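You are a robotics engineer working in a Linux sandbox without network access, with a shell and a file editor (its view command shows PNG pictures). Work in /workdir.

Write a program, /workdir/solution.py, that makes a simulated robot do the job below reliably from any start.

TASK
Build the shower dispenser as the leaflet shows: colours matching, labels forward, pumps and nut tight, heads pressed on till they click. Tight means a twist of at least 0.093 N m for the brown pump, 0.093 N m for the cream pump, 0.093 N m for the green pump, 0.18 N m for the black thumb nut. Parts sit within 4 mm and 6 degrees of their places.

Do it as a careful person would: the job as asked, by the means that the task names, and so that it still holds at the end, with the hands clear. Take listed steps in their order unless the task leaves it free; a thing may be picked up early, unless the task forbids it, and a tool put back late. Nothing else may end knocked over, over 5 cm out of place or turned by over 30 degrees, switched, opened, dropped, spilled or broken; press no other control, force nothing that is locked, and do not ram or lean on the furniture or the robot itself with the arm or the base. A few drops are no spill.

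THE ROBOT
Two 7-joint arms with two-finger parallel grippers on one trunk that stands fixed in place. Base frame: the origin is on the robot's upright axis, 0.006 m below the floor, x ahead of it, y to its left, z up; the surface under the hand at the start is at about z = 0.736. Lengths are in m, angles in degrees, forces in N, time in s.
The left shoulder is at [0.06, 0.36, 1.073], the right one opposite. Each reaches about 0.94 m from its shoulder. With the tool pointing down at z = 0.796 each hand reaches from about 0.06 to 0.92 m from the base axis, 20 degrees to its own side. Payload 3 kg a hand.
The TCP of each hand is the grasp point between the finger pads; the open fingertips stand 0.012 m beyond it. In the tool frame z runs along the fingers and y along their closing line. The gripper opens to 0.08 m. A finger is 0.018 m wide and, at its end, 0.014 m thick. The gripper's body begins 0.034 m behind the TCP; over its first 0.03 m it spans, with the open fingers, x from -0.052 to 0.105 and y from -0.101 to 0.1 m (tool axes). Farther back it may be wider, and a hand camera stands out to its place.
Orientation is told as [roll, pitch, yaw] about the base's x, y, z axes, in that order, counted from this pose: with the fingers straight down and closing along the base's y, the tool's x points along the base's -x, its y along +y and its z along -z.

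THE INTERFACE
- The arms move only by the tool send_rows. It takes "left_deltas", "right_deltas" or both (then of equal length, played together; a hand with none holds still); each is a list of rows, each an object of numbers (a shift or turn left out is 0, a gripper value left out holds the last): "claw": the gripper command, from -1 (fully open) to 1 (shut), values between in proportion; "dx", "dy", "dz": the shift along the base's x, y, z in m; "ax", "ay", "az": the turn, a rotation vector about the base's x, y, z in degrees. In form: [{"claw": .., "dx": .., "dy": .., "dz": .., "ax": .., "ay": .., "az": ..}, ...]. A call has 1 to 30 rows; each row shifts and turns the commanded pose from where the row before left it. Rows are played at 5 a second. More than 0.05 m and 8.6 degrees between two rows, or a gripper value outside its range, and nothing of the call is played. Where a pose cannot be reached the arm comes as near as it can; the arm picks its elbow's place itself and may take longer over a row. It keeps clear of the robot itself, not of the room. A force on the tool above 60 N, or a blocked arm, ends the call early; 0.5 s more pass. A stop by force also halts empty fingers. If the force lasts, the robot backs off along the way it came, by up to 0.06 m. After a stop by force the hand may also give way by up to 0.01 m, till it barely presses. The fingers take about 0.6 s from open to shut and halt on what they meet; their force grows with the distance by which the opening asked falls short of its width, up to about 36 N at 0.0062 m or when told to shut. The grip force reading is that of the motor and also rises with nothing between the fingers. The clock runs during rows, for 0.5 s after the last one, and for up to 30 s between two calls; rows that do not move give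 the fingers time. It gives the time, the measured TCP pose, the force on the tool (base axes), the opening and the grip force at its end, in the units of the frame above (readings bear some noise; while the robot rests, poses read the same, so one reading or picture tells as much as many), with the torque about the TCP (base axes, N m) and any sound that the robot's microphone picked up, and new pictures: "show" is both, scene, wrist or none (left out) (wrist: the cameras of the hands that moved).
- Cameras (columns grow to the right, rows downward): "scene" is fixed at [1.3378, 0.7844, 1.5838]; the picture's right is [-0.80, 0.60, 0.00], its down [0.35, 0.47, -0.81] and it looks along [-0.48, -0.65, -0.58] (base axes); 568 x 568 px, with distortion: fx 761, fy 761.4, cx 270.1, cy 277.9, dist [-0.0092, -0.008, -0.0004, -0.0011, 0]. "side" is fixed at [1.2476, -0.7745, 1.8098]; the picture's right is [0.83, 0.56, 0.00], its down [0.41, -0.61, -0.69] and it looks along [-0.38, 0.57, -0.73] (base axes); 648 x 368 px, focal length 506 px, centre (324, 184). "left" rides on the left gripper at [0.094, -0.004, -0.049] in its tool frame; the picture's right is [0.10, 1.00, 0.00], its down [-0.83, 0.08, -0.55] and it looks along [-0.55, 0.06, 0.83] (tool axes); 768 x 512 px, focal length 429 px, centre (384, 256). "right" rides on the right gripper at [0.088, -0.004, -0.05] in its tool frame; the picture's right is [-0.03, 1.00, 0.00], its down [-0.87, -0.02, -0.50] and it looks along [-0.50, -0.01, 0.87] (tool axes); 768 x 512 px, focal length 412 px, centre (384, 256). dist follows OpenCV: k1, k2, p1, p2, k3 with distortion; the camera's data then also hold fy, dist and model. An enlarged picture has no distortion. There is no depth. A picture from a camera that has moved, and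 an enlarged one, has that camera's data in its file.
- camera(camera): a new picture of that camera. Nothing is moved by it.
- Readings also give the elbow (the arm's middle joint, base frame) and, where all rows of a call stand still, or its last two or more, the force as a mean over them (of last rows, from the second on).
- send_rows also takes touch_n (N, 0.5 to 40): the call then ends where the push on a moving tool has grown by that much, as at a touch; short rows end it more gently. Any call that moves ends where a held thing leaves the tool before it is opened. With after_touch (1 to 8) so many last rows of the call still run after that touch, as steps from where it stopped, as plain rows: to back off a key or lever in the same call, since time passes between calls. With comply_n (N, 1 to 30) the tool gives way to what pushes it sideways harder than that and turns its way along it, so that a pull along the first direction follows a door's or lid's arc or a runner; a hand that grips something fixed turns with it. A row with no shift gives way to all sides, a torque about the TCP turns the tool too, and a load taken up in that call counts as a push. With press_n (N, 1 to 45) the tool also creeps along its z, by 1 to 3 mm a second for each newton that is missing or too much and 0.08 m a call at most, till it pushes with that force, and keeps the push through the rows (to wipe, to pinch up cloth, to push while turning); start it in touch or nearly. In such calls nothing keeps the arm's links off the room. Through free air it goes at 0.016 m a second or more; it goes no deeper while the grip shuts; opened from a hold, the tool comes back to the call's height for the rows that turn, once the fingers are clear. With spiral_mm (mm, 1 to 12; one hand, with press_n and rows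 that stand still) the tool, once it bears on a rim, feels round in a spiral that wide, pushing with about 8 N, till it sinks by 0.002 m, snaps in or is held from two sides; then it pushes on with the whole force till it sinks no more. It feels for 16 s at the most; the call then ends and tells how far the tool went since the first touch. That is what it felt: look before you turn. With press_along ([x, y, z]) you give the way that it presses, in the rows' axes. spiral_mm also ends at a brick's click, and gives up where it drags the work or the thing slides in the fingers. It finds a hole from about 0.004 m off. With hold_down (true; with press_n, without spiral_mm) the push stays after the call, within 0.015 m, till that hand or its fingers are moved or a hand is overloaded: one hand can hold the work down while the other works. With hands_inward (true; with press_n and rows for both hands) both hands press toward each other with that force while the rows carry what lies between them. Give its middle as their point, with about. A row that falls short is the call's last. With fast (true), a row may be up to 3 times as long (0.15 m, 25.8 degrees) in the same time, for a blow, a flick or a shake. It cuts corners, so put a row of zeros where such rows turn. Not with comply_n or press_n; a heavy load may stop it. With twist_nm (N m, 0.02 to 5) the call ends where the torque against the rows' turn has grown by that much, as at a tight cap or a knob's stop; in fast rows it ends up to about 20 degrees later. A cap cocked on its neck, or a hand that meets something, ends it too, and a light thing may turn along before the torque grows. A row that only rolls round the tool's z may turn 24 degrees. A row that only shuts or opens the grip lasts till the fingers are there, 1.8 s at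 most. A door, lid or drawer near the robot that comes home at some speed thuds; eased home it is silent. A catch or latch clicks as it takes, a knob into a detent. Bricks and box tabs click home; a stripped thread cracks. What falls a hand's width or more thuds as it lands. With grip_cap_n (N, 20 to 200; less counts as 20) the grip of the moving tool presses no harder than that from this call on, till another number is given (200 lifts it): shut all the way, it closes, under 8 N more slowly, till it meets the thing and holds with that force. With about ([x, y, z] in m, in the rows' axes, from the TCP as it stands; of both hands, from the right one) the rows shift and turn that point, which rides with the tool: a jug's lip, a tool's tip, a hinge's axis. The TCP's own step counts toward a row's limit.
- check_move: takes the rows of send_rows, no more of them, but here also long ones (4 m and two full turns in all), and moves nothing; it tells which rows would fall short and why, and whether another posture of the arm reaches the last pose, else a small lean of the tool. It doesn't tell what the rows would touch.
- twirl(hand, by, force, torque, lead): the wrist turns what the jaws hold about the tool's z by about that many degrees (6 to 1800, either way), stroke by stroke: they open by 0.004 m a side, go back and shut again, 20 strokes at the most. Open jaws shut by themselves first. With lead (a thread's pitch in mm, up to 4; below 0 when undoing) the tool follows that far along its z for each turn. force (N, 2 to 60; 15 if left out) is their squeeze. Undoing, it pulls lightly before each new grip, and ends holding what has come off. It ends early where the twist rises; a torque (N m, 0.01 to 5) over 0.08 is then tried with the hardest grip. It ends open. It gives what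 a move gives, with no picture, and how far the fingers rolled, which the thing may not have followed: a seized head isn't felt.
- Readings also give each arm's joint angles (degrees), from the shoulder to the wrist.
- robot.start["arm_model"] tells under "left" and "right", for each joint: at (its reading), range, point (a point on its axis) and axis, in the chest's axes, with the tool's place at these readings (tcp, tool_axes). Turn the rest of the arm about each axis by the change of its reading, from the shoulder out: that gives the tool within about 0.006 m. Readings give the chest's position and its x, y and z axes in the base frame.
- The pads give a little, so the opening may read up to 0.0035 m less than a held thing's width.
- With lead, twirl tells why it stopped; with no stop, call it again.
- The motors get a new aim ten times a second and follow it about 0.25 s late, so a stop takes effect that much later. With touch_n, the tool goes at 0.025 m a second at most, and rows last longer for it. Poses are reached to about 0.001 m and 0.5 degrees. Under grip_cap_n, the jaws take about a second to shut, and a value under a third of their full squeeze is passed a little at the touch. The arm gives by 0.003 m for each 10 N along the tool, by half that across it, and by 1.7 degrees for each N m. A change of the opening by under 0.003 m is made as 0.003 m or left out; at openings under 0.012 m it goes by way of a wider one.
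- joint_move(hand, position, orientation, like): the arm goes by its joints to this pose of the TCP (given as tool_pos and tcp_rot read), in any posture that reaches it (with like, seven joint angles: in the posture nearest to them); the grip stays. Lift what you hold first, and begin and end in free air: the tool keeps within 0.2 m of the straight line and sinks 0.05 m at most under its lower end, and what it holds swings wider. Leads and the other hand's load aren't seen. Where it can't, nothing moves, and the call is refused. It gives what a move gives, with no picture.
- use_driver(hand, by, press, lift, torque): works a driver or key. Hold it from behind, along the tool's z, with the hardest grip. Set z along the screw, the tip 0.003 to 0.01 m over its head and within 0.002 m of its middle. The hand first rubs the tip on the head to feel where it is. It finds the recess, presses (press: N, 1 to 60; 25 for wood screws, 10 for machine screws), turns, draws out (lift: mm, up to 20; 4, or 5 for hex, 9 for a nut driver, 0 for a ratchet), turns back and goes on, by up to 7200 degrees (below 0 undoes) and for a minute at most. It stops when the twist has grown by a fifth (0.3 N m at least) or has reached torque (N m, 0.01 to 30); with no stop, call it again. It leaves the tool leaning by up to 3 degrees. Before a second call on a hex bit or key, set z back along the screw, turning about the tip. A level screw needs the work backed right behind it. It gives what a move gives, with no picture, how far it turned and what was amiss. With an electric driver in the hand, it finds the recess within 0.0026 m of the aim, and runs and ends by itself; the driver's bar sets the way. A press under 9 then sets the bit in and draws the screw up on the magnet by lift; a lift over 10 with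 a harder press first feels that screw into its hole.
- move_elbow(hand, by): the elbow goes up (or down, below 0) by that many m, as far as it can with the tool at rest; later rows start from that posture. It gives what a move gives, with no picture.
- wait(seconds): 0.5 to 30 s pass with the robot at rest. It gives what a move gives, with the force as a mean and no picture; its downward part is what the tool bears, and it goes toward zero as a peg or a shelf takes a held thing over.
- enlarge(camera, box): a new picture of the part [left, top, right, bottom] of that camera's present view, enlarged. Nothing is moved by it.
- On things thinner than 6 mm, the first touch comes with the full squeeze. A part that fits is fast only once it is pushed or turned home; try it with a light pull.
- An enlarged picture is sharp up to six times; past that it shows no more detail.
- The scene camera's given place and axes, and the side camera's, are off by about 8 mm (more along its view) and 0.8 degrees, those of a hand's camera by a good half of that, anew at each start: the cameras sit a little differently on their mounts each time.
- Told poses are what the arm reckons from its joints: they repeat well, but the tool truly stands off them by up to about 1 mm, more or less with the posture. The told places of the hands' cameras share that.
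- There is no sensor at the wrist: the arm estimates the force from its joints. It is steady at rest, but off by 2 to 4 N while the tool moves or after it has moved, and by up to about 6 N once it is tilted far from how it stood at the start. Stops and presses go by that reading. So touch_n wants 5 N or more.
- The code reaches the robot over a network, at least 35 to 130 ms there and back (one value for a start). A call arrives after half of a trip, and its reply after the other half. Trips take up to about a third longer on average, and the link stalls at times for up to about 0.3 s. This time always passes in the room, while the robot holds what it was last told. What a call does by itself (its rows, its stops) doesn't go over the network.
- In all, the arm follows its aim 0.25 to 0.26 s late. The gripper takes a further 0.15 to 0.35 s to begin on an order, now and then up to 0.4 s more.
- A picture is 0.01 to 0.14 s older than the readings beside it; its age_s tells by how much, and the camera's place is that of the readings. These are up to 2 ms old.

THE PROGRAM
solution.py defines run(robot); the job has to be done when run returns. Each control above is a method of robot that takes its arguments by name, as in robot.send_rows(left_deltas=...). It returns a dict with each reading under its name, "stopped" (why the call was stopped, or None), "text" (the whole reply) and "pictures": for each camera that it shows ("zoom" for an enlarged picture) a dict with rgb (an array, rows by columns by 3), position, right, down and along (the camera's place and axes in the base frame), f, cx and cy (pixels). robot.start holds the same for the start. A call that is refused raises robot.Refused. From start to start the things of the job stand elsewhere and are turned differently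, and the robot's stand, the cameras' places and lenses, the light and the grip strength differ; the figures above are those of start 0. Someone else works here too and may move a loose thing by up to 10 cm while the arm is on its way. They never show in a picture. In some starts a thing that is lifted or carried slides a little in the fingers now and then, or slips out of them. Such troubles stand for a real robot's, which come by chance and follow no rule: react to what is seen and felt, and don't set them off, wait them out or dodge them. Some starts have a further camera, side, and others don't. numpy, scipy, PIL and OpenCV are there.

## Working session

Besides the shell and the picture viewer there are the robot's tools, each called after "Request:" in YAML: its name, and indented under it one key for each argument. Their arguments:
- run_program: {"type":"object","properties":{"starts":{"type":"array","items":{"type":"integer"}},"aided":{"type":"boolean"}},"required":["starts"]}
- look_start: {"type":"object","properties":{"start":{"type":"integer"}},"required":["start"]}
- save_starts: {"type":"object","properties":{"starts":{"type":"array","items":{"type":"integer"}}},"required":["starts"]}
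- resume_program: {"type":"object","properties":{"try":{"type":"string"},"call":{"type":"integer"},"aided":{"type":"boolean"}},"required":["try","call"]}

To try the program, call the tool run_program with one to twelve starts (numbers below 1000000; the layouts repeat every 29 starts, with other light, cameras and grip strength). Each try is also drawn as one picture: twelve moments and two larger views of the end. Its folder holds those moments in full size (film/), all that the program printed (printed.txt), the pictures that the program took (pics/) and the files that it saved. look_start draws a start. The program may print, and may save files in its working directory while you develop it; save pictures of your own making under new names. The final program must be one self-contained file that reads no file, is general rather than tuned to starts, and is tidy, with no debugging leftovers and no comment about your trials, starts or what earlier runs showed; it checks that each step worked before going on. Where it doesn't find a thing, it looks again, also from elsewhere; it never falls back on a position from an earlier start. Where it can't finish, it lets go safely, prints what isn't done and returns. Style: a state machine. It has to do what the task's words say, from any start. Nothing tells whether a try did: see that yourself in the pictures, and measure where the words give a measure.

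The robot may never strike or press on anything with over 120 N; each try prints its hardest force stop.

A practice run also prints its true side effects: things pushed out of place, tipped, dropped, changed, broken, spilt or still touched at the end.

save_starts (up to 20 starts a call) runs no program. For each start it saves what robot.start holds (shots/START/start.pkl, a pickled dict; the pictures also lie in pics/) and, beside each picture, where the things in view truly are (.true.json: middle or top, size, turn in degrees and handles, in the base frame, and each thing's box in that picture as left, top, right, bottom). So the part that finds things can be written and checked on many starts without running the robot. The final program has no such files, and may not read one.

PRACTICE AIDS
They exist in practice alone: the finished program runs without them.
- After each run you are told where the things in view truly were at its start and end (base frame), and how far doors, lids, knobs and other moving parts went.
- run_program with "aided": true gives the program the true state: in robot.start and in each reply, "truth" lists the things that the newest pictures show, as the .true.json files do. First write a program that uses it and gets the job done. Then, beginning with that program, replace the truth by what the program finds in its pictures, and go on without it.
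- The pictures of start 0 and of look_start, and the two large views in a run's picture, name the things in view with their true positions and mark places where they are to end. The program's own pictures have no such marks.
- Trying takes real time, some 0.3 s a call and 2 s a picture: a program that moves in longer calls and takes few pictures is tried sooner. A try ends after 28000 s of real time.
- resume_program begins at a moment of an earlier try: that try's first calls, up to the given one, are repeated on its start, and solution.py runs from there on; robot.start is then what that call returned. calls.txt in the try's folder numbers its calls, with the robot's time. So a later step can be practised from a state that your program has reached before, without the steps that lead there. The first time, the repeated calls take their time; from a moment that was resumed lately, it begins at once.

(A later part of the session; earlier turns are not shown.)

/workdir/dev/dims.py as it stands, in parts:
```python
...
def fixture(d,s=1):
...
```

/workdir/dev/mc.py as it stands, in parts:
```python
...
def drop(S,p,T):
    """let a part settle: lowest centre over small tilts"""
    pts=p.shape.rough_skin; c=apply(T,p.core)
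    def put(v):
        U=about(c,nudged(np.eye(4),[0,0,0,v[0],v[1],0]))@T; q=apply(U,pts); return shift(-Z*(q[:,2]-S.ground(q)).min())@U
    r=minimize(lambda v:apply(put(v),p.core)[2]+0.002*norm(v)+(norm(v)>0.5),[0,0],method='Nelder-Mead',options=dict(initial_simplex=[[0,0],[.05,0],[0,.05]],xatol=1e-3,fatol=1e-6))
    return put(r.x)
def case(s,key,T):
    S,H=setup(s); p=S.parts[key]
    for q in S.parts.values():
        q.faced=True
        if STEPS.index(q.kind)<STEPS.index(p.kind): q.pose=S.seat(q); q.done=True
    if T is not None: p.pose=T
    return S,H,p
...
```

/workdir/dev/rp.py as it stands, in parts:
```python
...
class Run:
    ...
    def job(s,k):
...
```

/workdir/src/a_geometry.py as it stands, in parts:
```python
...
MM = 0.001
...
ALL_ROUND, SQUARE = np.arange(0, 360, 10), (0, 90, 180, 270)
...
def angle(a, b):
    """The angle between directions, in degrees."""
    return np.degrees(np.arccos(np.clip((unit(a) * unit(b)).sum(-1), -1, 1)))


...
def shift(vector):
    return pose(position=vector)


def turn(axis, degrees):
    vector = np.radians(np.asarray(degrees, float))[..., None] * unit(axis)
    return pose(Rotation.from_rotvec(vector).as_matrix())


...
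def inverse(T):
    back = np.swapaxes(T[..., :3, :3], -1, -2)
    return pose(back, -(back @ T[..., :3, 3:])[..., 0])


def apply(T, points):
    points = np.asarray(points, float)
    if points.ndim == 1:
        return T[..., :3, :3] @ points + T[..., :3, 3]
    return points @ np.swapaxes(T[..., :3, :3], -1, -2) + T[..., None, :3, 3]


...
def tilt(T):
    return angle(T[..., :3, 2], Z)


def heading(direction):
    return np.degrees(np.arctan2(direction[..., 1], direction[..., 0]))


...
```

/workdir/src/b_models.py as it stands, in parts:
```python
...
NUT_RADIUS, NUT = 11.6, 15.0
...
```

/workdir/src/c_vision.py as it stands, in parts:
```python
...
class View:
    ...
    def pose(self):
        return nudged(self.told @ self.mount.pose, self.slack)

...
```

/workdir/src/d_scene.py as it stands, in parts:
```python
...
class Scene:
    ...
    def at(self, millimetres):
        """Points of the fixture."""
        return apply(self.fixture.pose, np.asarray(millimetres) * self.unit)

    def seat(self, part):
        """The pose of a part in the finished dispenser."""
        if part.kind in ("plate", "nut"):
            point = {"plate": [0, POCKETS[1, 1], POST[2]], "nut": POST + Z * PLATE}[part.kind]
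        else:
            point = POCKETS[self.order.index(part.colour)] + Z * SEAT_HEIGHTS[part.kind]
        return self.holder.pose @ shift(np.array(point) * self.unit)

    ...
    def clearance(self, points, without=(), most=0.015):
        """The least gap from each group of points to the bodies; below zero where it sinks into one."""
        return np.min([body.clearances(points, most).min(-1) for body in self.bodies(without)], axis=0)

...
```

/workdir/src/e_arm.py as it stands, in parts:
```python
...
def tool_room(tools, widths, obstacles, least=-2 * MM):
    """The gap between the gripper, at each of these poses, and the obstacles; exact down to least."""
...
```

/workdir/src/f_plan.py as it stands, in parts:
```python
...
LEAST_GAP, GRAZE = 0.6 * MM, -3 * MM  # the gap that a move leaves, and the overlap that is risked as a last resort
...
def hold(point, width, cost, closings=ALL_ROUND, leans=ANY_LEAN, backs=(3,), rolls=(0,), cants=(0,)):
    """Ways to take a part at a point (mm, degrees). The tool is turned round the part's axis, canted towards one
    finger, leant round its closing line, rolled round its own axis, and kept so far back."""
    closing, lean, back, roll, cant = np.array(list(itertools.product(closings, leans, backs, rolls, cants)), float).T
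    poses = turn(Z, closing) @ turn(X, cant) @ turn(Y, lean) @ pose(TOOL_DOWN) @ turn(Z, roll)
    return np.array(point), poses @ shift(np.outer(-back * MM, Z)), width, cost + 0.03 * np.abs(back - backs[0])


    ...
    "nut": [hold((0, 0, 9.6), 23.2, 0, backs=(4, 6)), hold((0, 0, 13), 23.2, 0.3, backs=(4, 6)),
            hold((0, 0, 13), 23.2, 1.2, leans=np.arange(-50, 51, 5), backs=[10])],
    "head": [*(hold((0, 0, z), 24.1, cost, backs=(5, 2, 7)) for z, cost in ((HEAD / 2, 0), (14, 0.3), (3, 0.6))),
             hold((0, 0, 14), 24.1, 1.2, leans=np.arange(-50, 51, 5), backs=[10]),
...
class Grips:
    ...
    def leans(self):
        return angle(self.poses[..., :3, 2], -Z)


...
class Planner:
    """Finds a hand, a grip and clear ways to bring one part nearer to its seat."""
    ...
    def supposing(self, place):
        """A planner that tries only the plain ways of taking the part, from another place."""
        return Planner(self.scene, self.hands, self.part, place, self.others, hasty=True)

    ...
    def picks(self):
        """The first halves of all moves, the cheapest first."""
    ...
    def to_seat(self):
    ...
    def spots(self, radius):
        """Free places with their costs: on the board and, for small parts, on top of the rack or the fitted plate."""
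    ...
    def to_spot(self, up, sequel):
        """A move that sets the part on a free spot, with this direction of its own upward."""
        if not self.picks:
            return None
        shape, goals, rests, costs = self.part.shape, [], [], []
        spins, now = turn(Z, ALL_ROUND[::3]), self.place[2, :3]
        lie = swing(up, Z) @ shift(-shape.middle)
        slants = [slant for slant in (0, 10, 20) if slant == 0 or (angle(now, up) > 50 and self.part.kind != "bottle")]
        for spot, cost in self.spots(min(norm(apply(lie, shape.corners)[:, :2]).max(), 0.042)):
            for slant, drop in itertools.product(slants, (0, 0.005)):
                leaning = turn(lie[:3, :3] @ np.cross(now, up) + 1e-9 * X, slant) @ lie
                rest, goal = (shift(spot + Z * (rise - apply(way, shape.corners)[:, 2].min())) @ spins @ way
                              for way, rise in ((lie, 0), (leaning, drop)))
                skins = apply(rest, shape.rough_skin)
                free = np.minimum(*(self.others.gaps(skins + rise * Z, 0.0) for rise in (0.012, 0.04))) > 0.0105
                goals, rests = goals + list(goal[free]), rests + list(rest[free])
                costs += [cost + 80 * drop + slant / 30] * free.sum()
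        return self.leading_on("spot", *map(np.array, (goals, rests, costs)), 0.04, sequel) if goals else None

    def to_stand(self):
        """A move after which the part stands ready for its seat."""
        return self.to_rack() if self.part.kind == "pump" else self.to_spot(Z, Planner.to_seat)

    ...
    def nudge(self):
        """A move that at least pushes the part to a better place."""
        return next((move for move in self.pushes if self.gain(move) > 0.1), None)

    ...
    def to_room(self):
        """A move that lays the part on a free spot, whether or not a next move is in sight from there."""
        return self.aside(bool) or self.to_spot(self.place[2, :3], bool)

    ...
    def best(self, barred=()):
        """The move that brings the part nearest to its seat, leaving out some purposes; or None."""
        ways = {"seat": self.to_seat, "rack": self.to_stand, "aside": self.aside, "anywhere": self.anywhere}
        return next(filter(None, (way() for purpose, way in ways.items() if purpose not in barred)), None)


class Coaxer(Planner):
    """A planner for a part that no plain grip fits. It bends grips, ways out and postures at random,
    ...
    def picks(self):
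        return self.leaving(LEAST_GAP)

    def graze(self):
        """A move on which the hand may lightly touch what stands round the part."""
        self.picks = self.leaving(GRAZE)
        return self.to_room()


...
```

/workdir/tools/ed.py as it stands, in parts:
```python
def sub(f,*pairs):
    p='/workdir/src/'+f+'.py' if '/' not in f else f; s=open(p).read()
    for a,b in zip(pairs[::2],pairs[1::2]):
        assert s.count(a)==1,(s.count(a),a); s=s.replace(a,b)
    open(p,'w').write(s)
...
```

```bash
cd /workdir/dev; cat top.py; cat > t70.py <<'E'
from rp import *
R=Run('037_start22'); j=R.job(260); S=j.scene; p=j.part
print(p.name,p.centre,apply(inverse(S.fixture.pose),p.centre)/MM, S.seat(p)[:3,3])
P=Planner(S,j.hands,p)
print(len(P.picks),[(k.hand.name,round(k.cost,1),round(float(k.grip.leans))) for k in P.picks[:400:10]])
print('builder',P.builder.name)
for s,c in P.spots(0.03):
    rests=shift(s)@turn(Z,ALL_ROUND[::3])@shift(-p.shape.middle*[1,1,0])
    print((apply(inverse(S.fixture.pose),s)/MM).round(),s.round(3),round(c,1),[ (lambda m: m and m.hand.name[0] or '-')(P.supposing(r).to_seat()) for r in rests])
oc=Planner.cheapest
def ch(self,purpose,goals,*a):
    r=oc(self,purpose,goals,*a)
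    if not self.hasty: print('  cheapest',purpose,len(goals),r[0] and (r[0].hand.name,round(r[0].cost,1),r[0].grip.leans.round(),(apply(inverse(S.fixture.pose),r[0].goal[:3,3])/MM).round(),heading(r[0].goal[:3,0]).round()))
    return r
Planner.cheapest=ch
print(P.to_stand())
E
OPENBLAS_NUM_THREADS=1 python t70.py; OPENBLAS_NUM_THREADS=1 python top.py 22
```

```text
from sv import *
COL={'brown':(40,70,130),'cream':(200,230,240),'green':(60,160,60),None:(150,150,150),'steel':(150,150,150),'black':(0,0,0)}
def scene_of(s):
    """offline scene with reference poses; furniture cached"""
    P,sc,ms,sl=pickle.load(open(f'/workdir/cache/fix{s}.pkl','rb'))
    S=Scene(); S.furnish(Body(None,P),sc); f=f'/workdir/cache/furn{s}.pkl'
    if not os.path.exists(f):
        S2,views,T,st=ready(s); lf,bk=find_leaflet(S2.table,views),find_basket(S2.table,views)
        for p in st['pictures'].values(): p['rgb']=np.zeros_like(p['rgb'])
        pickle.dump(([(b.shape.solids,b.pose) for b in (lf,bk) if b],st),open(f,'wb'))
    fs,st=pickle.load(open(f,'rb'))
    S.leaflet,S.basket,*_=[Body(Shape([c/MM for c in so],spacing=8,grain=5),p) for so,p in fs]+[None]
    for k,p in pickle.load(open(f'/workdir/cache/ref{s}.pkl','rb'))[0].items(): S.parts[k[0],k[1] or {'plate':'steel','nut':'black'}[k[0]]].pose=p
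    return S,st
def top(S,label,k=0.62):
    W,H=int(960*k),int(560*k); img=np.full((H,W,3),(150,190,215),np.uint8); B=inverse(S.fixture.pose)
    def px(p): q=apply(B,p)/MM; return np.stack([(q[...,0]+520)*k,(290-q[...,1])*k],-1).round().astype(np.int32)
    def dr(b,c,fill=True,sol=None):
        for so in sol or b.shape.solids:
            hull=cv2.convexHull(px(apply(b.pose,so)))
            if fill: cv2.fillConvexPoly(img,hull,c)
            cv2.polylines(img,[hull],True,(0,0,0) if fill else c,1)
    dr(S.fixture,(110,120,100),sol=S.fixture.shape.solids[:1])
    for b in S.furniture[1:]: dr(b,(220,220,220))
    for p in S.parts.values():
        if p.pose is None: continue
        dr(p,COL[p.colour]); t=tilt(p.pose)
        if p.kind=='plate': dr(p,(255,0,255),False,p.shape.solids[1:])
        if t>3 and not(p.kind=='pump' and t>75): cv2.putText(img,'%d'%t,tuple((px(p.centre)+[8,-8]).tolist()),0,0.4,(0,0,255),1)
    dr(S.fixture,(0,140,255),False,S.fixture.shape.solids[1:])
    for y,c in ((0.36,(255,0,0)),(-0.36,(0,0,255))): cv2.circle(img,tuple(px(np.array([0.06,y,0.75])).tolist()),int(800*k),c,1)
    cv2.putText(img,str(label),(5,20),0,0.7,(0,0,0),2); img[-1]=0; img[:,-1]=0
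    return img
if __name__=='__main__':
    cv2.imwrite('/workdir/v/a.png',grid([top(scene_of(s)[0],s) for s in map(int,sys.argv[1:])],3))
cream head [ 0.74802287 -0.34051337  0.7435233 ] [-267.69869468 -103.46005749   11.16163349] [ 0.69895215 -0.06188596  0.85293115]
348 [('right', 1.5, 110), ('right', 2.4, 90), ('right', 3.4, 110), ('right', 3.8, 101), ('right', 3.9, 90), ('right', 3.9, 101), ('right', 4.0, 94), ('right', 4.0, 104), ('right', 4.0, 104), ('right', 4.1, 90), ('right', 4.1, 86), ('right', 4.1, 97), ('right', 4.2, 86), ('right', 4.2, 90), ('right', 4.3, 104), ('right', 4.3, 90), ('right', 4.4, 97), ('right', 4.4, 90), ('right', 4.4, 86), ('right', 4.5, 101), ('right', 4.5, 104), ('right', 4.6, 104), ('right', 4.6, 104), ('right', 4.7, 90), ('right', 4.7, 111), ('right', 4.8, 101), ('right', 4.9, 97), ('right', 5.0, 107), ('right', 5.1, 90), ('right', 5.5, 104), ('right', 5.6, 104), ('right', 5.6, 111), ('right', 5.7, 83), ('right', 5.8, 104), ('right', 5.9, 104)]
builder right
[-257. -101.    0.] [ 0.747 -0.329  0.732] 0.1 ['r', 'r', 'r', 'r', 'r', 'r', 'r', 'r', 'r', 'r', 'r', 'r']
[-257.    9.   -0.] [ 0.638 -0.312  0.732] 0.1 ['r', 'r', 'r', 'r', 'r', 'r', 'r', 'r', 'r', 'r', 'r', 'r']
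[-287.   69.   -0.] [ 0.575 -0.332  0.732] 0.2 ['r', 'r', 'r', 'r', 'r', 'r', 'r', 'r', 'r', 'r', 'r', 'r']
[-197. -130.    0.] [ 0.786 -0.275  0.732] 0.3 ['r', 'r', 'r', 'r', 'r', 'r', 'r', 'r', 'r', 'r', 'r', 'r']
[-297.  -51.   -0.] [ 0.691 -0.361  0.732] 0.3 ['r', 'r', 'r', 'r', 'r', 'r', 'r', 'r', 'r', 'r', 'r', 'r']
[-217.   59.    0.] [ 0.595 -0.265  0.732] 0.4 ['r', 'r', 'r', 'r', 'r', 'r', 'r', 'r', 'r', 'r', 'r', 'r']
[-207.  -61.   -0.] [ 0.715 -0.274  0.732] 0.4 ['r', 'r', 'r', 'r', 'r', 'r', 'r', 'r', 'r', 'r', 'r', 'r']
  cheapest spot 504 None
None
```

View /workdir/v/a.png

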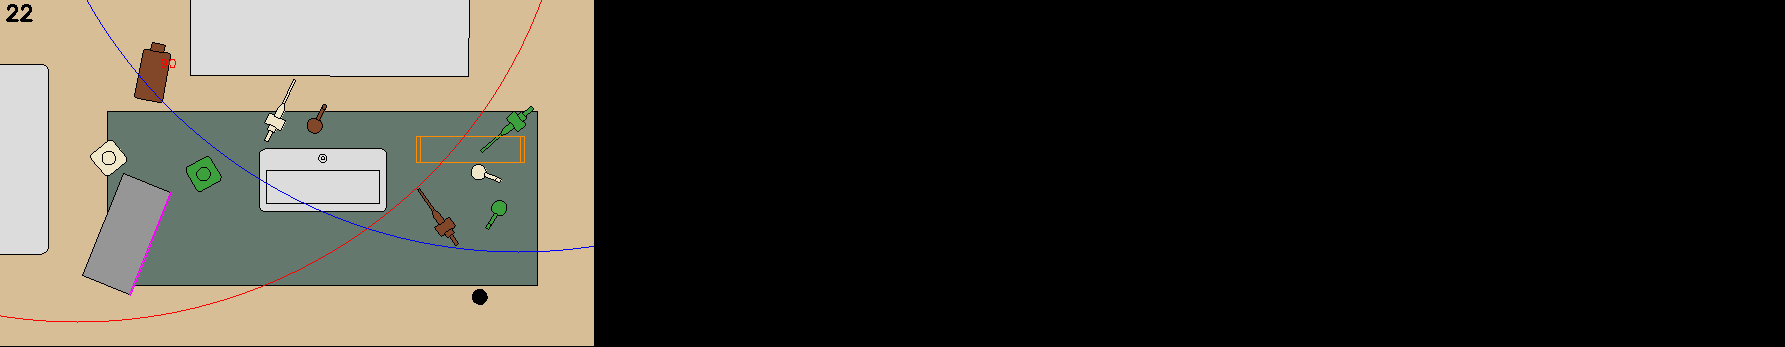

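```bash
cd /workdir/dev; cat > t70.py <<'E'
from rp import *
import f_plan
R=Run('037_start22'); j=R.job(260); S=j.scene; p=j.part
P=Planner(S,j.hands,p)
print(p.pose[2,:3].round(2))
L=np.array([float(k.grip.leans) for k in P.picks]); C=np.array([k.cost for k in P.picks])
for i in np.argsort(L)[:25]:
    k=P.picks[i]; print(i,L[i].round(),C[i].round(1),(k.grip.widths/MM).round(),k.grip.costs,(k.grip.poses[:3,3]/MM).round(),'pick lean',angle((P.place@k.grip.poses)[:3,2],-Z).round(), k.grip.poses[2,:3].round(2))
oc=Planner.cheapest
def ch(self,purpose,goals,costs,*a):
    t0=time.time()
    for i,k in enumerate(self.picks):
        tools=goals@k.grip.poses
        r=tool_room(tools,k.grip.widths+8*MM,self.others)
        if r.max()>-1*MM: print(i,L[i].round(),C[i].round(1),(r.max()/MM).round(1),(r>LEAST_GAP).sum())
    print(time.time()-t0)
    return None,None
Planner.cheapest=ch
print(P.to_stand())
E
OPENBLAS_NUM_THREADS=1 python t70.py; sed -n 1,80p mc.py; cat hard.py
```

```text
[ 0.97  0.23 -0.13]
236 63.0 4.7 29.0 3.62 [ 5.  6. 13.] pick lean 50.0 [-0.54  0.71 -0.45]
337 69.0 5.8 29.0 3.62 [ 7.  4. 12.] pick lean 34.0 [ 0.61 -0.71 -0.35]
162 69.0 4.4 29.0 3.62 [ 6.  6. 12.] pick lean 40.0 [-0.61  0.71 -0.35]
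336 69.0 5.8 29.0 3.62 [ 7.  4. 12.] pick lean 34.0 [-0.61  0.71 -0.35]
104 76.0 4.1 29.0 3.62 [ 7.  5. 11.] pick lean 30.0 [ 0.66 -0.71 -0.24]
333 76.0 5.8 29.0 3.62 [ 9.  1. 11.] pick lean 23.0 [ 0.66  0.71 -0.24]
338 76.0 5.8 29.0 3.62 [ 6.  6. 11.] pick lean 38.0 [-0.66  0.71 -0.24]
103 76.0 4.1 29.0 3.62 [ 7.  5. 11.] pick lean 30.0 [-0.66  0.71 -0.24]
332 76.0 5.8 29.0 3.62 [ 9.  1. 11.] pick lean 23.0 [-0.66 -0.71 -0.24]
287 76.0 5.3 29.0 3.62 [ 5.  7. 11.] pick lean 49.0 [-0.29  0.93 -0.24]
251 79.0 4.8 29.0 3.62 [ 6.  7. 11.] pick lean 39.0 [-0.32  0.93 -0.19]
231 79.0 4.7 29.0 3.62 [ 5.  8. 11.] pick lean 48.0 [-0.32  0.93 -0.19]
331 79.0 5.8 29.0 3.62 [ 7.  5. 11.] pick lean 31.0 [-0.32  0.93 -0.19]
327 79.0 5.8 29.0 3.62 [ 7.  5. 11.] pick lean 31.0 [ 0.32 -0.93 -0.19]
284 83.0 5.1 29.0 3.62 [ 9.  0. 10.] pick lean 19.0 [ 0.35  0.93 -0.13]
299 83.0 5.6 29.0 3.62 [ 8.  3. 10.] pick lean 16.0 [ 0.35 -0.93 -0.13]
317 83.0 5.7 29.0 3.62 [ 9.  2. 10.] pick lean 15.0 [-0.35 -0.93 -0.13]
222 83.0 4.6 29.0 3.62 [ 7.  6. 10.] pick lean 29.0 [ 0.35 -0.93 -0.13]
176 83.0 4.4 29.0 3.62 [ 7.  6. 10.] pick lean 29.0 [-0.35  0.93 -0.13]
269 83.0 5.0 29.0 3.62 [ 5.  8. 10.] pick lean 48.0 [-0.35  0.93 -0.13]
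246 83.0 4.7 29.0 3.62 [ 8.  4. 10.] pick lean 21.0 [-0.35  0.93 -0.13]
258 83.0 4.9 29.0 3.62 [ 9.  0. 10.] pick lean 19.0 [-0.35 -0.93 -0.13]
228 83.0 4.7 29.0 3.62 [ 8.  4. 10.] pick lean 21.0 [ 0.35 -0.93 -0.13]
320 83.0 5.7 29.0 3.62 [ 8.  3. 10.] pick lean 16.0 [-0.35  0.93 -0.13]
346 83.0 6.2 29.0 3.62 [ 9.  2. 10.] pick lean 15.0 [ 0.35  0.93 -0.13]
10.189470291137695
None
# random displaced parts: mc.py SEED N  -> cases without any pick go to cache/hard/
from t12 import *
from scipy.optimize import minimize
def drop(S,p,T):
    """let a part settle: lowest centre over small tilts"""
    pts=p.shape.rough_skin; c=apply(T,p.core)
    def put(v):
        U=about(c,nudged(np.eye(4),[0,0,0,v[0],v[1],0]))@T; q=apply(U,pts); return shift(-Z*(q[:,2]-S.ground(q)).min())@U
    r=minimize(lambda v:apply(put(v),p.core)[2]+0.002*norm(v)+(norm(v)>0.5),[0,0],method='Nelder-Mead',options=dict(initial_simplex=[[0,0],[.05,0],[0,.05]],xatol=1e-3,fatol=1e-6))
    return put(r.x)
def case(s,key,T):
    S,H=setup(s); p=S.parts[key]
    for q in S.parts.values():
        q.faced=True
        if STEPS.index(q.kind)<STEPS.index(p.kind): q.pose=S.seat(q); q.done=True
    if T is not None: p.pose=T
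    return S,H,p
if __name__=='__main__':
    os.makedirs('/workdir/cache/hard',exist_ok=True); tot=bad=0
    for s in map(int,sys.argv[1:]):
        rng=np.random.default_rng(s); S,H=setup(s); ref={k:p.pose for k,p in S.parts.items()}; o=[]
        for key,p in S.parts.items():
            for k,q in S.parts.items():
                q.done=STEPS.index(q.kind)<STEPS.index(p.kind); q.pose=S.seat(q) if q.done else ref[k]
            for _ in range(50):
                T=drop(S,p,shift(rng.uniform(0.05,0.1)*compass(rng.uniform(0,360)))@about(apply(ref[key],p.core),turn(Z,rng.uniform(-18,18)))@ref[key])
                q=apply(T,p.shape.rough_skin); q=q[q[:,2]>S.fixture.pose[2,3]+MM]
                if not len(q) or S.clearance(q,[p])>0.5*MM: break
            p.pose=T; tot+=1
            if not Planner(S,H,p).picks and not hindrance(S,H,p):
                bad+=1; name=f'{s}{p.colour[0]}{p.kind[:2]}'; o.append(name); pickle.dump((s,key,T),open(f'/workdir/cache/hard/{name}.pkl','wb'))
        print(s,*o,end=' | ',flush=True)
    print(bad,tot)
# hard.py NAME...: chain of plans for saved hard cases;  -v draws them
from mc import *
def get(name): return case(*pickle.load(open(f'/workdir/cache/hard/{name}.pkl','rb')))
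def tile(S,p,name,k=0.5):
    img=cv2.copyMakeBorder(top(S,'',k),150,150,150,150,cv2.BORDER_REPLICATE); q=apply(inverse(S.fixture.pose),p.centre)/MM; x,y=int((q[0]+520)*k)+150,int((290-q[1])*k)+150
    t=img[y-70:y+70,x-75:x+75].copy(); cv2.putText(t,name,(3,14),0,0.45,(0,0,0),1); t[-1]=0; t[:,-1]=0; return t
if __name__=='__main__':
  names=[a for a in sys.argv[1:] if a[0]!='-']
  if '-v' in sys.argv:
    out=[]
    for n in names:
        S,H,p=get(n); out.append(tile(S,p,n+' %.2f'%min(norm((p.centre-h.chain.points[0])[:2]) for h in H)))
    cv2.imwrite('/workdir/v/a.png',grid(out,8)); sys.exit()
  for name in names:
    S,H,p=get(name); o=[]; t=time.time()
    if name[0]=='L': S,H=setup(int(name[1])); p=S.parts[p.kind,p.colour]
    for n in range(3):
        P=Planner(S,H,p)
        if P.picks: o.append('OK %.1f'%P.pick_cost); break
        m=P.anywhere()
        if not m:
            C=Coaxer(S,H,p); m=C.to_room(); o+=['coax']*bool(m)
            if not m and (f:=easing(S,H,p)):
                b,m=f; S.eased.append(b); b.move(difference(b.pose,m.goal),S.riders(b)); o.append('ease%s%s@%d'%('Leaf' if b is S.leaflet else 'Board',m.hand.name[0].upper(),angle(m.entry[:3,2],-Z))); continue
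            if not m: m=C.graze(); o+=['graze']*bool(m)
            m=m or C.nudge()
        if not m: o.append('FAIL'); break
        o.append('%s%s@%d/%d'%(m.purpose,m.hand.name[0].upper(),angle((P.place@m.entry)[:3,2],-Z),norm(m.way_out[-1])/MM))
        p.pose=drop(S,p,rest(S,p,m))
    print(name,*o,'%ds'%(time.time()-t),end=' | ',flush=True)
```

```bash
cd /workdir/dev; cat t12.py; cat ../tools/ed.py; cd ../tools; PYTHONPATH=. python - <<'E'
from ed import *
sub('f_plan','''        slants = [slant for slant in (0, 10, 20) if slant == 0 or (angle(now, up) > 50 and self.part.kind != "bottle")]
''','''        rights_itself = angle(now, up) > 50 and self.part.kind != "bottle"
        slants = (0, 11, 22, 33) if rights_itself else [0]
''')
E
cd ../dev; cat > t71.py <<'E'
from rp import *
R=Run('037_start22')
for k in (260,271,282,293,304,226,237,243):
    j=R.job(k); S=j.scene; p=j.part; t0=time.time()
    P=Planner(S,j.hands,p); m=P.best()
    print(k,m and (m.purpose,m.hand.name,round(m.cost,1),m.grip and m.grip.leans.round(),tilt(m.goal).round(),((apply(m.goal,p.shape.corners)[:,2].min()-S.fixture.pose[2,3])/MM).round(1)),round(time.time()-t0))
E
OPENBLAS_NUM_THREADS=1 python t71.py
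```

```text
# offline planning over the layouts
from t13 import *
def rest(S,p,m):
    if not m.grip: return m.goal
    g=m.goal.copy()
    if m.purpose=='rack': g[2,3]=S.at(RACK_HOLES[0])[2]; return g
    if tilt(g)<30: g=about(apply(g,p.core),swing(g[:3,2],Z))@g
    g[2,3]-=apply(g,p.shape.corners)[:,2].min()-S.fixture.pose[2,3]; return g
if __name__=='__main__':
  for s in map(int,sys.argv[1:]):
    S,H=setup(s); t0=time.time(); o=[]
    for p in S.parts.values(): p.faced=True; p.n=0
    early=[p for p in S.loose() if boxed_in(S,H,p)]; last=None
    while S.loose():
        t1=time.time(); kind=min((p.kind for p in S.loose()),key=STEPS.index)
        ps=early or [p for p in S.loose() if p.kind==kind]; due=not early
        P=Planner(S,H,last) if last in ps else min((Planner(S,H,p) for p in ps),key=lambda P:P.pick_cost); p=P.part
        if not P.picks and (b:=hindrance(S,H,p)): p=b; P=Planner(S,H,b); due=False
        m=P.best([] if due else ['seat']); p.n+=1; txt=('' if due else '!')+p.colour[0]+p.kind[:2]+':'; last=p
        if not m or p.n>5: txt+='FAIL(%d,%d)'%(len(P.exits()),len(P.picks)); m=None
        else: txt+='%s%s%d/%.1f'%(m.hand.name[0].upper(),{'seat':'','rack':'k','spot':'r','rake':'RAKE%d@%d'%(norm(m.way_out[-1])/MM,angle((P.place@m.entry)[:3,2],-Z))+'_','shove':'SHOVE'}[m.purpose],round(m.grip.leans) if m.grip else 0,m.cost)+'SW'*bool(m.grip and apart(m.entry,m.grip.poses,MM,3)>1)
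        if not m or m.purpose=='seat': p.pose=S.seat(p) if m else None; p.done=True
        else: p.pose=rest(S,p,m)
        if p in early and (p.done or not boxed_in(S,H,p)): early.remove(p)
        if not(p.done and m and m.cost<3): o.append(txt+('(%ds)'%(time.time()-t1) if time.time()-t1>10 else ''))
    print(s,'%.0fs'%(time.time()-t0),*o,flush=True)
def sub(f,*pairs):
    p='/workdir/src/'+f+'.py' if '/' not in f else f; s=open(p).read()
    for a,b in zip(pairs[::2],pairs[1::2]):
        assert s.count(a)==1,(s.count(a),a); s=s.replace(a,b)
    open(p,'w').write(s)
def between(f,a,b,new):
    """replace from marker a up to (not including) marker b"""
    p='/workdir/src/'+f+'.py'; s=open(p).read(); assert s.count(a)==1,(s.count(a),a)
    i=s.index(a); j=s.index(b,i+1) if b else len(s); open(p,'w').write(s[:i]+new+s[j:])
260 ('spot', 'right', 4.8, 90.0, 33.0, 5.0) 6
271 ('spot', 'right', 5.0, 90.0, 33.0, 5.0) 5
282 ('spot', 'right', 4.9, 90.0, 33.0, 5.0) 5
293 ('spot', 'right', 4.9, 90.0, 33.0, 5.0) 6
304 ('spot', 'right', 5.0, 90.0, 33.0, 5.0) 5
226 ('spot', 'left', 3.2, 170.0, 179.0, 5.0) 16
237 ('spot', 'right', 3.3, 180.0, 123.0, 5.0) 11
243 ('spot', 'right', 3.3, 180.0, 123.0, 5.0) 14
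```

```bash
cd /workdir/tools; PYTHONPATH=. python - <<'E'
from ed import *
sub('f_plan','''        slants = (0, 11, 22, 33) if rights_itself else [0]
''','''        slants = [0, 10, 20] + [31] * bool(up @ Z > 0.9) if rights_itself else [0]
''')
E
cd ../dev; cat > t72.py <<'E'
# chains for fallen heads and nuts: t72.py layouts
from mc import *
def settle(S,p,T):
    for _ in range(4): T=drop(S,p,T)
    return T
for s in map(int,sys.argv[1:]):
    rng=np.random.default_rng(s)
    for key,way,nm in [(('head','cream'),turn(X,180),'h180'),(('head','green'),turn(X,95)@turn(Z,76),'hside'),(('head','brown'),turn(X,95)@turn(Z,-76),'hside2'),(('nut','black'),turn(X,180),'n180'),(('nut','black'),turn(X,90),'nside')]:
        S,H,p=case(s,key,None); t0=time.time()
        for _ in range(99):
            c=S.at([rng.uniform(-250,250),rng.uniform(-150,100),15]); T=settle(S,p,shift(c)@turn(Z,rng.uniform(0,360))@way@shift(-p.core))
            q=apply(T,p.shape.rough_skin); q=q[q[:,2]>S.fixture.pose[2,3]+MM]
            if S.clearance(q,[p])>0.5*MM: break
        p.pose=T; o=[]
        for n in range(7):
            P=Planner(S,H,p); p.pose=P.place; m=P.best()
            if not m: C=Coaxer(S,H,p); m=C.to_room() or C.graze() or C.nudge(); o+=['coax']
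            if not m: o.append('FAIL'); break
            o.append('%s%s%d>%d'%(m.purpose,m.hand.name[0].upper(),m.grip.leans if m.grip else 0,tilt(m.goal)))
            if m.purpose=='seat': break
            if m.goal[2,3]>S.fixture.pose[2,3]+0.05:
                g=settle(S,p,m.goal); p.pose=shift(Z*(apply(m.goal,p.shape.corners)[:,2].min()-apply(g,p.shape.corners)[:,2].min()))@g; o.append('ledge')
            else: p.pose=settle(S,p,m.goal)
        else: o.append('LOOP')
        print(s,nm,(apply(inverse(S.fixture.pose),c)/MM)[:2].round(),*o,'%ds'%(time.time()-t0),flush=True)
E
export OPENBLAS_NUM_THREADS=1; (timeout 560 python t72.py 22 1 3 > /tmp/a1.txt 2>&1 &  timeout 560 python t72.py 20 8 5 > /tmp/a2.txt 2>&1; wait); cat /tmp/a1.txt /tmp/a2.txt
```

```text
22 h180 [ -67. -100.] spotR170>109 spotR59>30 seatR0>0 18s
22 hside [175.  59.] coax spotR90>89 spotR59>30 seatR0>0 42s
22 hside2 [-11. -67.] coax spotR71>89 spotR59>30 seatR0>0 39s
22 n180 [148. -45.] coax spotL170>180 coax spotR170>180 coax spotR170>180 coax spotR170>180 coax spotR170>180 coax spotR170>180 coax spotR170>180 LOOP 190s
22 nside [-65.  79.] spotR119>89 spotR80>31 seatR0>0 13s
1 h180 [ 6. 87.] coax spotR130>109 spotR80>30 seatR0>0 38s
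1 hside [223. -72.] spotL59>31 seatL0>0 11s
1 hside2 [163. -47.] spotL82>89 spotR59>30 seatR0>0 16s
1 n180 [-235.   38.] coax spotR169>180 coax spotR170>180 coax spotR169>180 coax spotR170>180 coax spotR170>180 coax spotR170>180 coax spotR169>180 LOOP 184s
20 h180 [-200.   96.] spotR170>109 spotR59>30 seatR0>0 20s
20 hside [ -99. -131.] spotR59>30 seatR0>0 9s
20 hside2 [ -85. -127.] spotR89>31 seatR0>0 11s
20 n180 [-101.   79.] coax spotR140>180 coax spotR170>180 coax spotR170>180 coax spotR170>180 coax spotR170>180 coax spotR170>180 coax spotR170>180 LOOP 131s
20 nside [-177.  -55.] spotR70>19 seatR0>0 8s
8 h180 [-92. 103.] spotL130>99 spotL59>30 seatR0>0 19s
8 hside [-11. -95.] spotR89>89 spotR59>30 seatR0>0 22s
8 hside2 [-167. -108.] spotL59>31 seatL0>0 12s
8 n180 [-41. -91.] rakeR0>180 coax spotR170>180 rakeR0>180 rakeR0>149 coax spotL170>179 coax spotR170>179 rakeR0>179 LOOP 88s
8 nside [-185.  -61.] spotL50>19 seatR0>0 10s
5 h180 [-112. -143.] rakeL0>180 spotL160>109 spotL89>30 seatR0>0 76s
5 hside [ -48. -145.] spotL59>30 seatR0>0 11s
5 hside2 [262.  14.] spotR119>89 spotR80>30 seatL0>0 18s
5 n180 [-34.  98.] coax spotL180>180 coax spotL170>180 coax spotR140>110 spotL80>19 seatL0>0 78s
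5 nside [181. -54.] rakeR0>89 spotL80>30 seatL0>0 16s
```

```bash
cd /workdir/tools; PYTHONPATH=. python - <<'E'
from ed import *
sub('f_plan','''            hold((0, 0, 13), 23.2, 1.2, leans=np.arange(-50, 51, 5), backs=[10])],
''','''            hold((0, 0, 13), 23.2, 1.2, leans=np.arange(-50, 51, 5), backs=[10]),
            hold((0, 0, 6.5), 23.2, 0.6, leans=np.arange(130, 231, 10), backs=(5, 7, 9))],
''')
E
cd ../dev; sed -i 's/^        S,H,p=case(s,key,None); t0=time.time()/        if os.environ.get("ONLY","") not in nm: continue\n&/' t72.py
export OPENBLAS_NUM_THREADS=1 ONLY=n180; (timeout 560 python t72.py 22 1 3 4 6 7 9 > /tmp/a1.txt 2>&1 &  timeout 560 python t72.py 20 8 5 10 11 12 13 > /tmp/a2.txt 2>&1; wait); cat /tmp/a1.txt /tmp/a2.txt
```

```text
22 n180 [ -67. -100.] spotR180>180 spotR150>109 spotR89>30 seatR0>0 17s
1 n180 [ 6. 87.] coax spotR130>180 spotR160>109 spotR89>31 seatR0>0 39s
3 n180 [-220.  -97.] spotL180>180 rakeL0>180 spotR130>109 spotL59>30 seatR0>0 46s
4 n180 [230. -23.] spotL169>180 spotL160>109 spotL89>30 spotL19>0 seatL0>0 30s
6 n180 [ 20. -68.] coax spotR160>180 spotR150>109 spotR89>31 seatR0>0 31s
7 n180 [62. 74.] coax spotL160>180 ledge spotR180>180 spotR150>109 spotR80>30 seatR0>0 60s
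9 n180 [184.  81.] spotL150>180 spotR170>180 rakeR0>180 rakeR0>180 rakeR0>180 rakeR0>180 rakeR0>180 LOOP 121s
20 n180 [-200.   96.] spotR150>100 spotR80>30 seatR0>0 14s
8 n180 [-92. 103.] spotL140>109 spotL59>30 seatR0>0 14s
5 n180 [-112. -143.] spotR130>99 spotL59>0 seatL0>0 22s
10 n180 [ 238. -102.] spotL170>180 spotR140>110 spotR89>30 spotR29>0 seatR0>0 33s
11 n180 [-197.  -27.] spotR160>109 spotR80>30 seatR0>0 17s
12 n180 [-123.   86.] spotR180>180 rakeR0>180 rakeR0>180 rakeR0>180 rakeR0>180 rakeR0>180 rakeR0>180 LOOP 130s
13 n180 [180.  63.] coax spotR140>180 rakeR0>180 rakeR0>180 rakeR0>180 rakeR0>180 rakeR0>180 rakeR0>180 LOOP 169s
```

```bash
cd /workdir; python tools/lg.py 037_start22 30 46 -h | cut -c1-170;  for s in 21 23 25 26 27; do echo == $s; python tools/lg.py 037_start$s -q | grep -v "pecks 1$" | grep -v "seat.* cost [01]\." | cut -c1-150; done
```

```text
30 PLAN cbo seat right lean 0 w 21.5 cost 0.8 [ 0. 0. 96.]
31 APPRO cbo tilt 0.0/0 err [-0.1 0. 0.1] yaw 0.4 True
33 GAUGE cbo tilt 0.5/0 err [-0.5 -0.2 0.1] yaw 0.5 True hold [ 0. 0.9 0.3 -0.4 -0.4 4.8]
35 AIM cbo tilt 0.2/1 err [-1.8 -0.2 1.6] yaw 3.8 misfit 1.7 51.7 0.9 True holder err [-0.5 0.1 0. ] -0.1 mate [0. 0.] hold [ 1.7 0.4 4.2 -0.4 -0.3 4.3]
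36 INSER cbo misfit 1.1 35.6 0.2 False pecks 7
36 Trouble: the cream bottle does not go into its place
38 GAUGE cbo tilt 0.2/1 err [-1.4 0.1 0.8] yaw 3.1 misfit 2.6 51.9 0.2 True hold [ 2.3 0.7 3.6 -0.6 -0.1 4.8]
39 PLAN cbo seat right lean 1 w 21.9 cost 1.3 [ 1. -2. 99.]
41 AIM cbo tilt 0.3/1 err [-1.8 -0.5 1.9] yaw 3.2 misfit 1.0 55.0 0.3 True holder err [-0.3 0.2 0. ] -0.1 mate [ 0. -0.] hold [-0.3 -0.2 -0.3 0.2 0.1 -0.1]
42 INSER cbo misfit 0.4 6.8 0.4 False pecks 3
44 INSPE cbo tilt 1.1/0 err [-0.1 -0.6 0.4] yaw -1.0 misfit 1.4 0.3 1.8 True holder err [ 0.2 -0. 0. ] -0.2
45 JUDGE cbo DONE
== 21
4 PLAN bnu spot right lean 35 w 24.4 cost 4.1 [-5. -1. 21.] cpu 10
17 PLAN che spot right lean 10 w 25.4 cost 2.0 [-1. 1. 21.]
69 PLAN bpu spot right lean 90 w 30.5 cost 4.6 [-3. 19. 8.]
71 Trouble: the fingers did not get the brown pump
77 PLAN bpu rack left lean 90 w 17.8 cost 6.7 [ 3. 19. 8.]
96 SCREW bpu misfit 0.4 1.0 0.0 cpu 0
102 PLAN cpu spot right lean 90 w 30.5 cost 3.5 [ 3. 19. 8.]
104 Trouble: the fingers did not get the cream pump
110 PLAN cpu rack left lean 70 w 6.6 cost 2.7 [ 0. 3. 38.]
123 PLAN gpu seat left lean 50 w 31.3 cost 2.4 [ 0. 4. 12.]
129 INSER gpu misfit 1.5 4.8 0.3 False pecks 2
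131 SCREW gpu misfit 0.7 0.3 0.0 cpu 0
146 SCREW cpu misfit 1.2 0.3 0.0 cpu 0
174 SCREW bnu misfit 1.1 5.9 0.0 cpu 0
177 SCREW bnu misfit 0.4 0.1 0.0 cpu 1
191 #728 r [0.0, 0.0, -45.0] {touch_n: 40} z 0.8770 F [-3.1, -2.3, 3.9] w 24.4 g 48.1 STOP row 8: touch | heard: snap
198 PLAN bhe spot left lean 0 w 25.4 cost 4.3 [ 0. 0. 16.]
216 #805 r [0.0, 0.0, -45.0] {touch_n: 40} z 0.8770 F [-4.5, -3.3, 3.6] w 24.1 g 48.5 STOP row 9: touch | heard: snap
223 PLAN ghe spot right lean 10 w 25.4 cost 1.3 [-1. 1. 21.]
241 #874 r [0.0, 0.0, -45.0] {touch_n: 40} z 0.8770 F [-3.1, -3.2, 5.8] w 24.1 g 47.3 STOP row 9: touch | heard: snap
247 The dispenser is built.
247 END t=2344 real 3533
== 23
30 PLAN cbo spot left lean 80 w 44.8 cost 2.1 [ 4. 0. 61.]
54 PLAN bpu seat right lean 80 w 29.6 cost 4.0 [-1. 5. 9.]
60 INSER bpu misfit 1.9 5.3 0.4 False pecks 3
62 SCREW bpu misfit 1.7 0.1 0.0 cpu 0
68 PLAN gpu spot right lean 100 w 11.3 cost 3.2 [ 0. 3. -17.]
79 PLAN gpu seat right lean 70 w 29.6 cost 2.8 [ 0. 5. 10.]
85 INSER gpu misfit 2.0 5.1 0.3 False pecks 2
87 SCREW gpu misfit 3.1 0.1 0.0 cpu 1
93 PLAN cpu rack right lean 90 w 16.8 cost 6.2 [10. 17. 8.]
112 SCREW cpu misfit 1.9 0.7 0.0 cpu 0
135 #489 l [0.0, 0.0, 50.0] {touch_n: 15} z 0.8230 F [-1.4, -2.7, -2.1] w 0.0 g 35.6 STOP row 3: the held thing left the tool |
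135 Trouble: the black nut slipped out of the fingers
138 SEARC bnu tilt 0.0/0 err [0.5 0.3 0.3] yaw 175.7 cpu 1
148 INSER bnu misfit 1.4 8.7 0.2 False pecks 3
150 SCREW bnu misfit 0.9 3.7 0.0 cpu 1
163 #601 r [0.0, 0.0, -45.0] {touch_n: 22} z 0.8844 F [2.7, 0.7, 1.4] w 22.9 g 49.5 STOP row 6: touch | heard: snap
177 #645 r [0.0, 0.0, -45.0] {touch_n: 22} z 0.8851 F [2.4, -1.2, -0.3] w 22.7 g 48.6 STOP row 6: touch | heard: snap
184 PLAN bhe spot left lean 0 w 24.0 cost 1.9 [ 0. 0. 24.]
202 #713 l [0.0, 0.0, -45.0] {touch_n: 22} z 0.8854 F [-1.2, -2.7, 1.1] w 22.8 g 49.1 STOP row 5: touch | heard: snap
208 The dispenser is built.
208 END t=1992 real 2710
== 25
6 #52 l [0.0, 0.0, 50.0] {touch_n: 15} z 0.8779 F [0.8, 0.8, -1.0] w 0.0 g 36.3 STOP row 2: the held thing left the tool |
6 Trouble: the cream bottle slipped out of the fingers
9 SEARC cbo tilt 0.0/0 err [0.1 0.2 0.4] yaw -90.3 False
39 PLAN bbo spot left lean 110 w 46.6 cost 1.6 [ 4. -0. 41.]
50 PLAN bbo spot left lean 70 w 46.6 cost 2.4 [ 4. 0. 43.]
74 PLAN bpu rack right lean 90 w 34.2 cost 4.2 [2. 9. 8.]
93 SCREW bpu misfit 0.6 1.7 0.0 cpu 0
99 PLAN gpu spot right lean 90 w 17.5 cost 3.3 [-3. 19. 8.]
110 PLAN gpu seat right lean 30 w 30.8 cost 2.2 [ 0. 2. 13.]
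118 SCREW gpu misfit 1.3 1.3 0.0 cpu 0
124 PLAN cpu spot right lean 90 w 25.4 cost 4.6 [-3. 19. 8.]
126 Trouble: the fingers did not get the cream pump
144 PLAN cpu seat right lean 30 w 30.8 cost 2.3 [ 0. 2. 13.]
152 SCREW cpu misfit 0.6 0.5 0.0 cpu 0
179 SCREW bnu misfit 0.4 3.0 0.0 cpu 0
191 INSER che misfit 1.3 2.6 0.2 False pecks 3
192 #630 r [0.0, 0.0, -45.0] {touch_n: 22} z 0.8911 F [0.2, 1.8, 2.5] w 23.6 g 47.5 STOP row 5: touch | heard: snap
206 #668 r [0.0, 0.0, -45.0] {touch_n: 22} z 0.8917 F [0.8, 0.7, 1.5] w 23.6 g 47.1 STOP row 5: touch | heard: snap
220 #716 l [0.0, 0.0, -45.0] {touch_n: 22} z 0.8938 F [-0.5, -0.2, 0.2] w 23.8 g 47.0 STOP row 5: touch | heard: snap
226 The dispenser is built.
226 END t=1704 real 2339
== 26
4 PLAN bnu spot right lean 35 w 22.9 cost 2.7 [-4. -4. 21.]
56 PLAN bpu seat right lean 70 w 29.3 cost 2.8 [ 0. 5. 10.]
62 INSER bpu misfit 1.5 14.1 0.2 False pecks 7
62 Trouble: the brown pump does not go into its place
65 PLAN bpu seat right lean 70 w 30.5 cost 2.3 [-0. 4. 10.]
68 INSER bpu misfit 1.7 4.9 0.2 False pecks 2
70 SCREW bpu misfit 2.6 1.8 0.0 cpu 0
76 PLAN gpu spot right lean 100 w 3.8 cost 3.0 [ 1. 3. -39.]
87 PLAN gpu seat right lean 40 w 29.3 cost 2.3 [ 0. 3. 12.]
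95 SCREW gpu misfit 1.9 2.0 0.0 cpu 0
101 PLAN cpu rack right lean 90 w 32.6 cost 4.1 [0. 9. 8.]
120 SCREW cpu misfit 1.8 2.1 0.0 cpu 0
146 INSER bnu misfit 0.7 6.9 0.2 False pecks 6
148 SCREW bnu misfit 1.1 0.8 0.0 cpu 0
161 #610 r [0.0, 0.0, -45.0] {touch_n: 22} z 0.8665 F [-0.8, -1.3, 2.8] w 22.6 g 58.6 STOP row 5: touch | heard: snap
168 PLAN ghe spot right lean 5 w 23.8 cost 2.5 [ 1. 1. 24.]
186 #684 r [0.0, 0.0, -45.0] {touch_n: 22} z 0.8658 F [0.4, -0.3, -1.3] w 22.2 g 59.3 STOP row 5: touch | heard: snap
193 PLAN bhe spot right lean 10 w 50.3 cost 2.7 [ -1. -14. 17.]
211 #764 r [0.0, 0.0, -45.0] {touch_n: 22} z 0.8657 F [0.9, -1.2, 1.7] w 22.2 g 59.1 STOP row 5: touch | heard: snap
217 The dispenser is built.
217 END t=1950 real 2721
== 27
49 INSER gpu misfit 1.1 14.1 0.3 False pecks 7
49 Trouble: the green pump does not go into its place
57 SCREW gpu misfit 0.8 0.6 0.0 cpu 0
63 PLAN bpu seat left lean 40 w 31.3 cost 2.6 [ 0. 3. 17.]
71 SCREW bpu misfit 1.6 1.7 0.0 cpu 0
77 PLAN cpu rack left lean 90 w 17.8 cost 5.9 [-3. 19. 8.]
96 SCREW cpu misfit 1.3 1.8 0.0 cpu 0
121 INSER bnu misfit 1.4 17.3 0.4 False pecks 7
121 Trouble: the black nut does not go into its place
127 INSER bnu misfit 1.9 7.3 0.1 False pecks 9
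129 SCREW bnu misfit 0.9 1.7 0.0 cpu 1
142 #581 l [0.0, 0.0, -45.0] {touch_n: 22} z 0.8803 F [0.3, -0.2, -0.5] w 24.1 g 66.1 STOP row 5: touch | heard: snap
156 #621 l [0.0, 0.0, -45.0] {touch_n: 22} z 0.8796 F [1.0, -0.1, 1.8] w 24.1 g 66.3 STOP row 6: touch | heard: snap
163 PLAN ghe spot left lean 25 w 25.4 cost 2.1 [-3. 3. 23.]
167 #645 l joint   z 0.7992 F [1.8, 1.1, -1.5] w 0.0 g 49.2 STOP stopped: the held thing left the tool |
167 Trouble: the green head slipped out of the fingers
170 SEARC ghe tilt 4.6/0 err [-0.3 -1.1 -1.2] yaw 0.7 cpu 2
181 #688 l [0.0, 0.0, -45.0] {touch_n: 22} z 0.8801 F [0.6, -0.5, 2.3] w 24.4 g 66.0 STOP row 5: touch | heard: snap
187 The dispenser is built.
187 END t=1918 real 2615
```

```bash
cd /workdir/dev; cat > t73.py <<'E'
from mc import *
s=int(sys.argv[1]); S,H,p=case(s,('nut','black'),None)
p.pose=shift(S.at([-200,-50,NUT]))@turn(X,180)
P=Planner(S,H,p); print(S.unit,len(P.picks),sorted({(k.hand.name[0],round(float(k.grip.leans))) for k in P.picks}),P.builder.name)
oc=Planner.cheapest
def ch(self,purpose,goals,*a):
    r=oc(self,purpose,goals,*a)
    print('    '*self.hasty,'cheapest',purpose,'tilt %.0f'%tilt(self.place),len(self.picks),len(goals),r[0] and (r[0].hand.name,round(r[0].cost,1),r[0].grip.leans.round(),(apply(inverse(S.fixture.pose),r[0].goal[:3,3])/MM).round(),tilt(r[0].goal).round()))
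    return r
Planner.cheapest=ch
m=P.best(); print(m.purpose)
E
OPENBLAS_NUM_THREADS=1 python t73.py 12;OPENBLAS_NUM_THREADS=1 python t73.py 13
```

```text
0.000991038826593304 371 [('r', 140), ('r', 150), ('r', 160), ('r', 170), ('r', 180)] right
 cheapest seat tilt 180 371 24 None
 cheapest spot tilt 180 371 672 None
 cheapest spot tilt 180 371 504 None
 cheapest spot tilt 180 371 504 None
 cheapest spot tilt 180 371 504 None
 cheapest spot tilt 180 371 504 None
 cheapest spot tilt 180 371 168 ('right', np.float64(1.3), np.float64(180.0), array([-274.,  -49.,   15.]), np.float64(180.0))
rake
0.0009861695008033453 364 [('r', 140), ('r', 150), ('r', 160), ('r', 170), ('r', 180)] right
 cheapest seat tilt 180 364 24 None
 cheapest spot tilt 180 364 672 None
 cheapest spot tilt 180 364 504 None
 cheapest spot tilt 180 364 504 None
 cheapest spot tilt 180 364 504 None
 cheapest spot tilt 180 364 504 None
 cheapest spot tilt 180 364 168 ('right', np.float64(1.4), np.float64(180.0), array([-243., -108.,   15.]), np.float64(180.0))
rake
```

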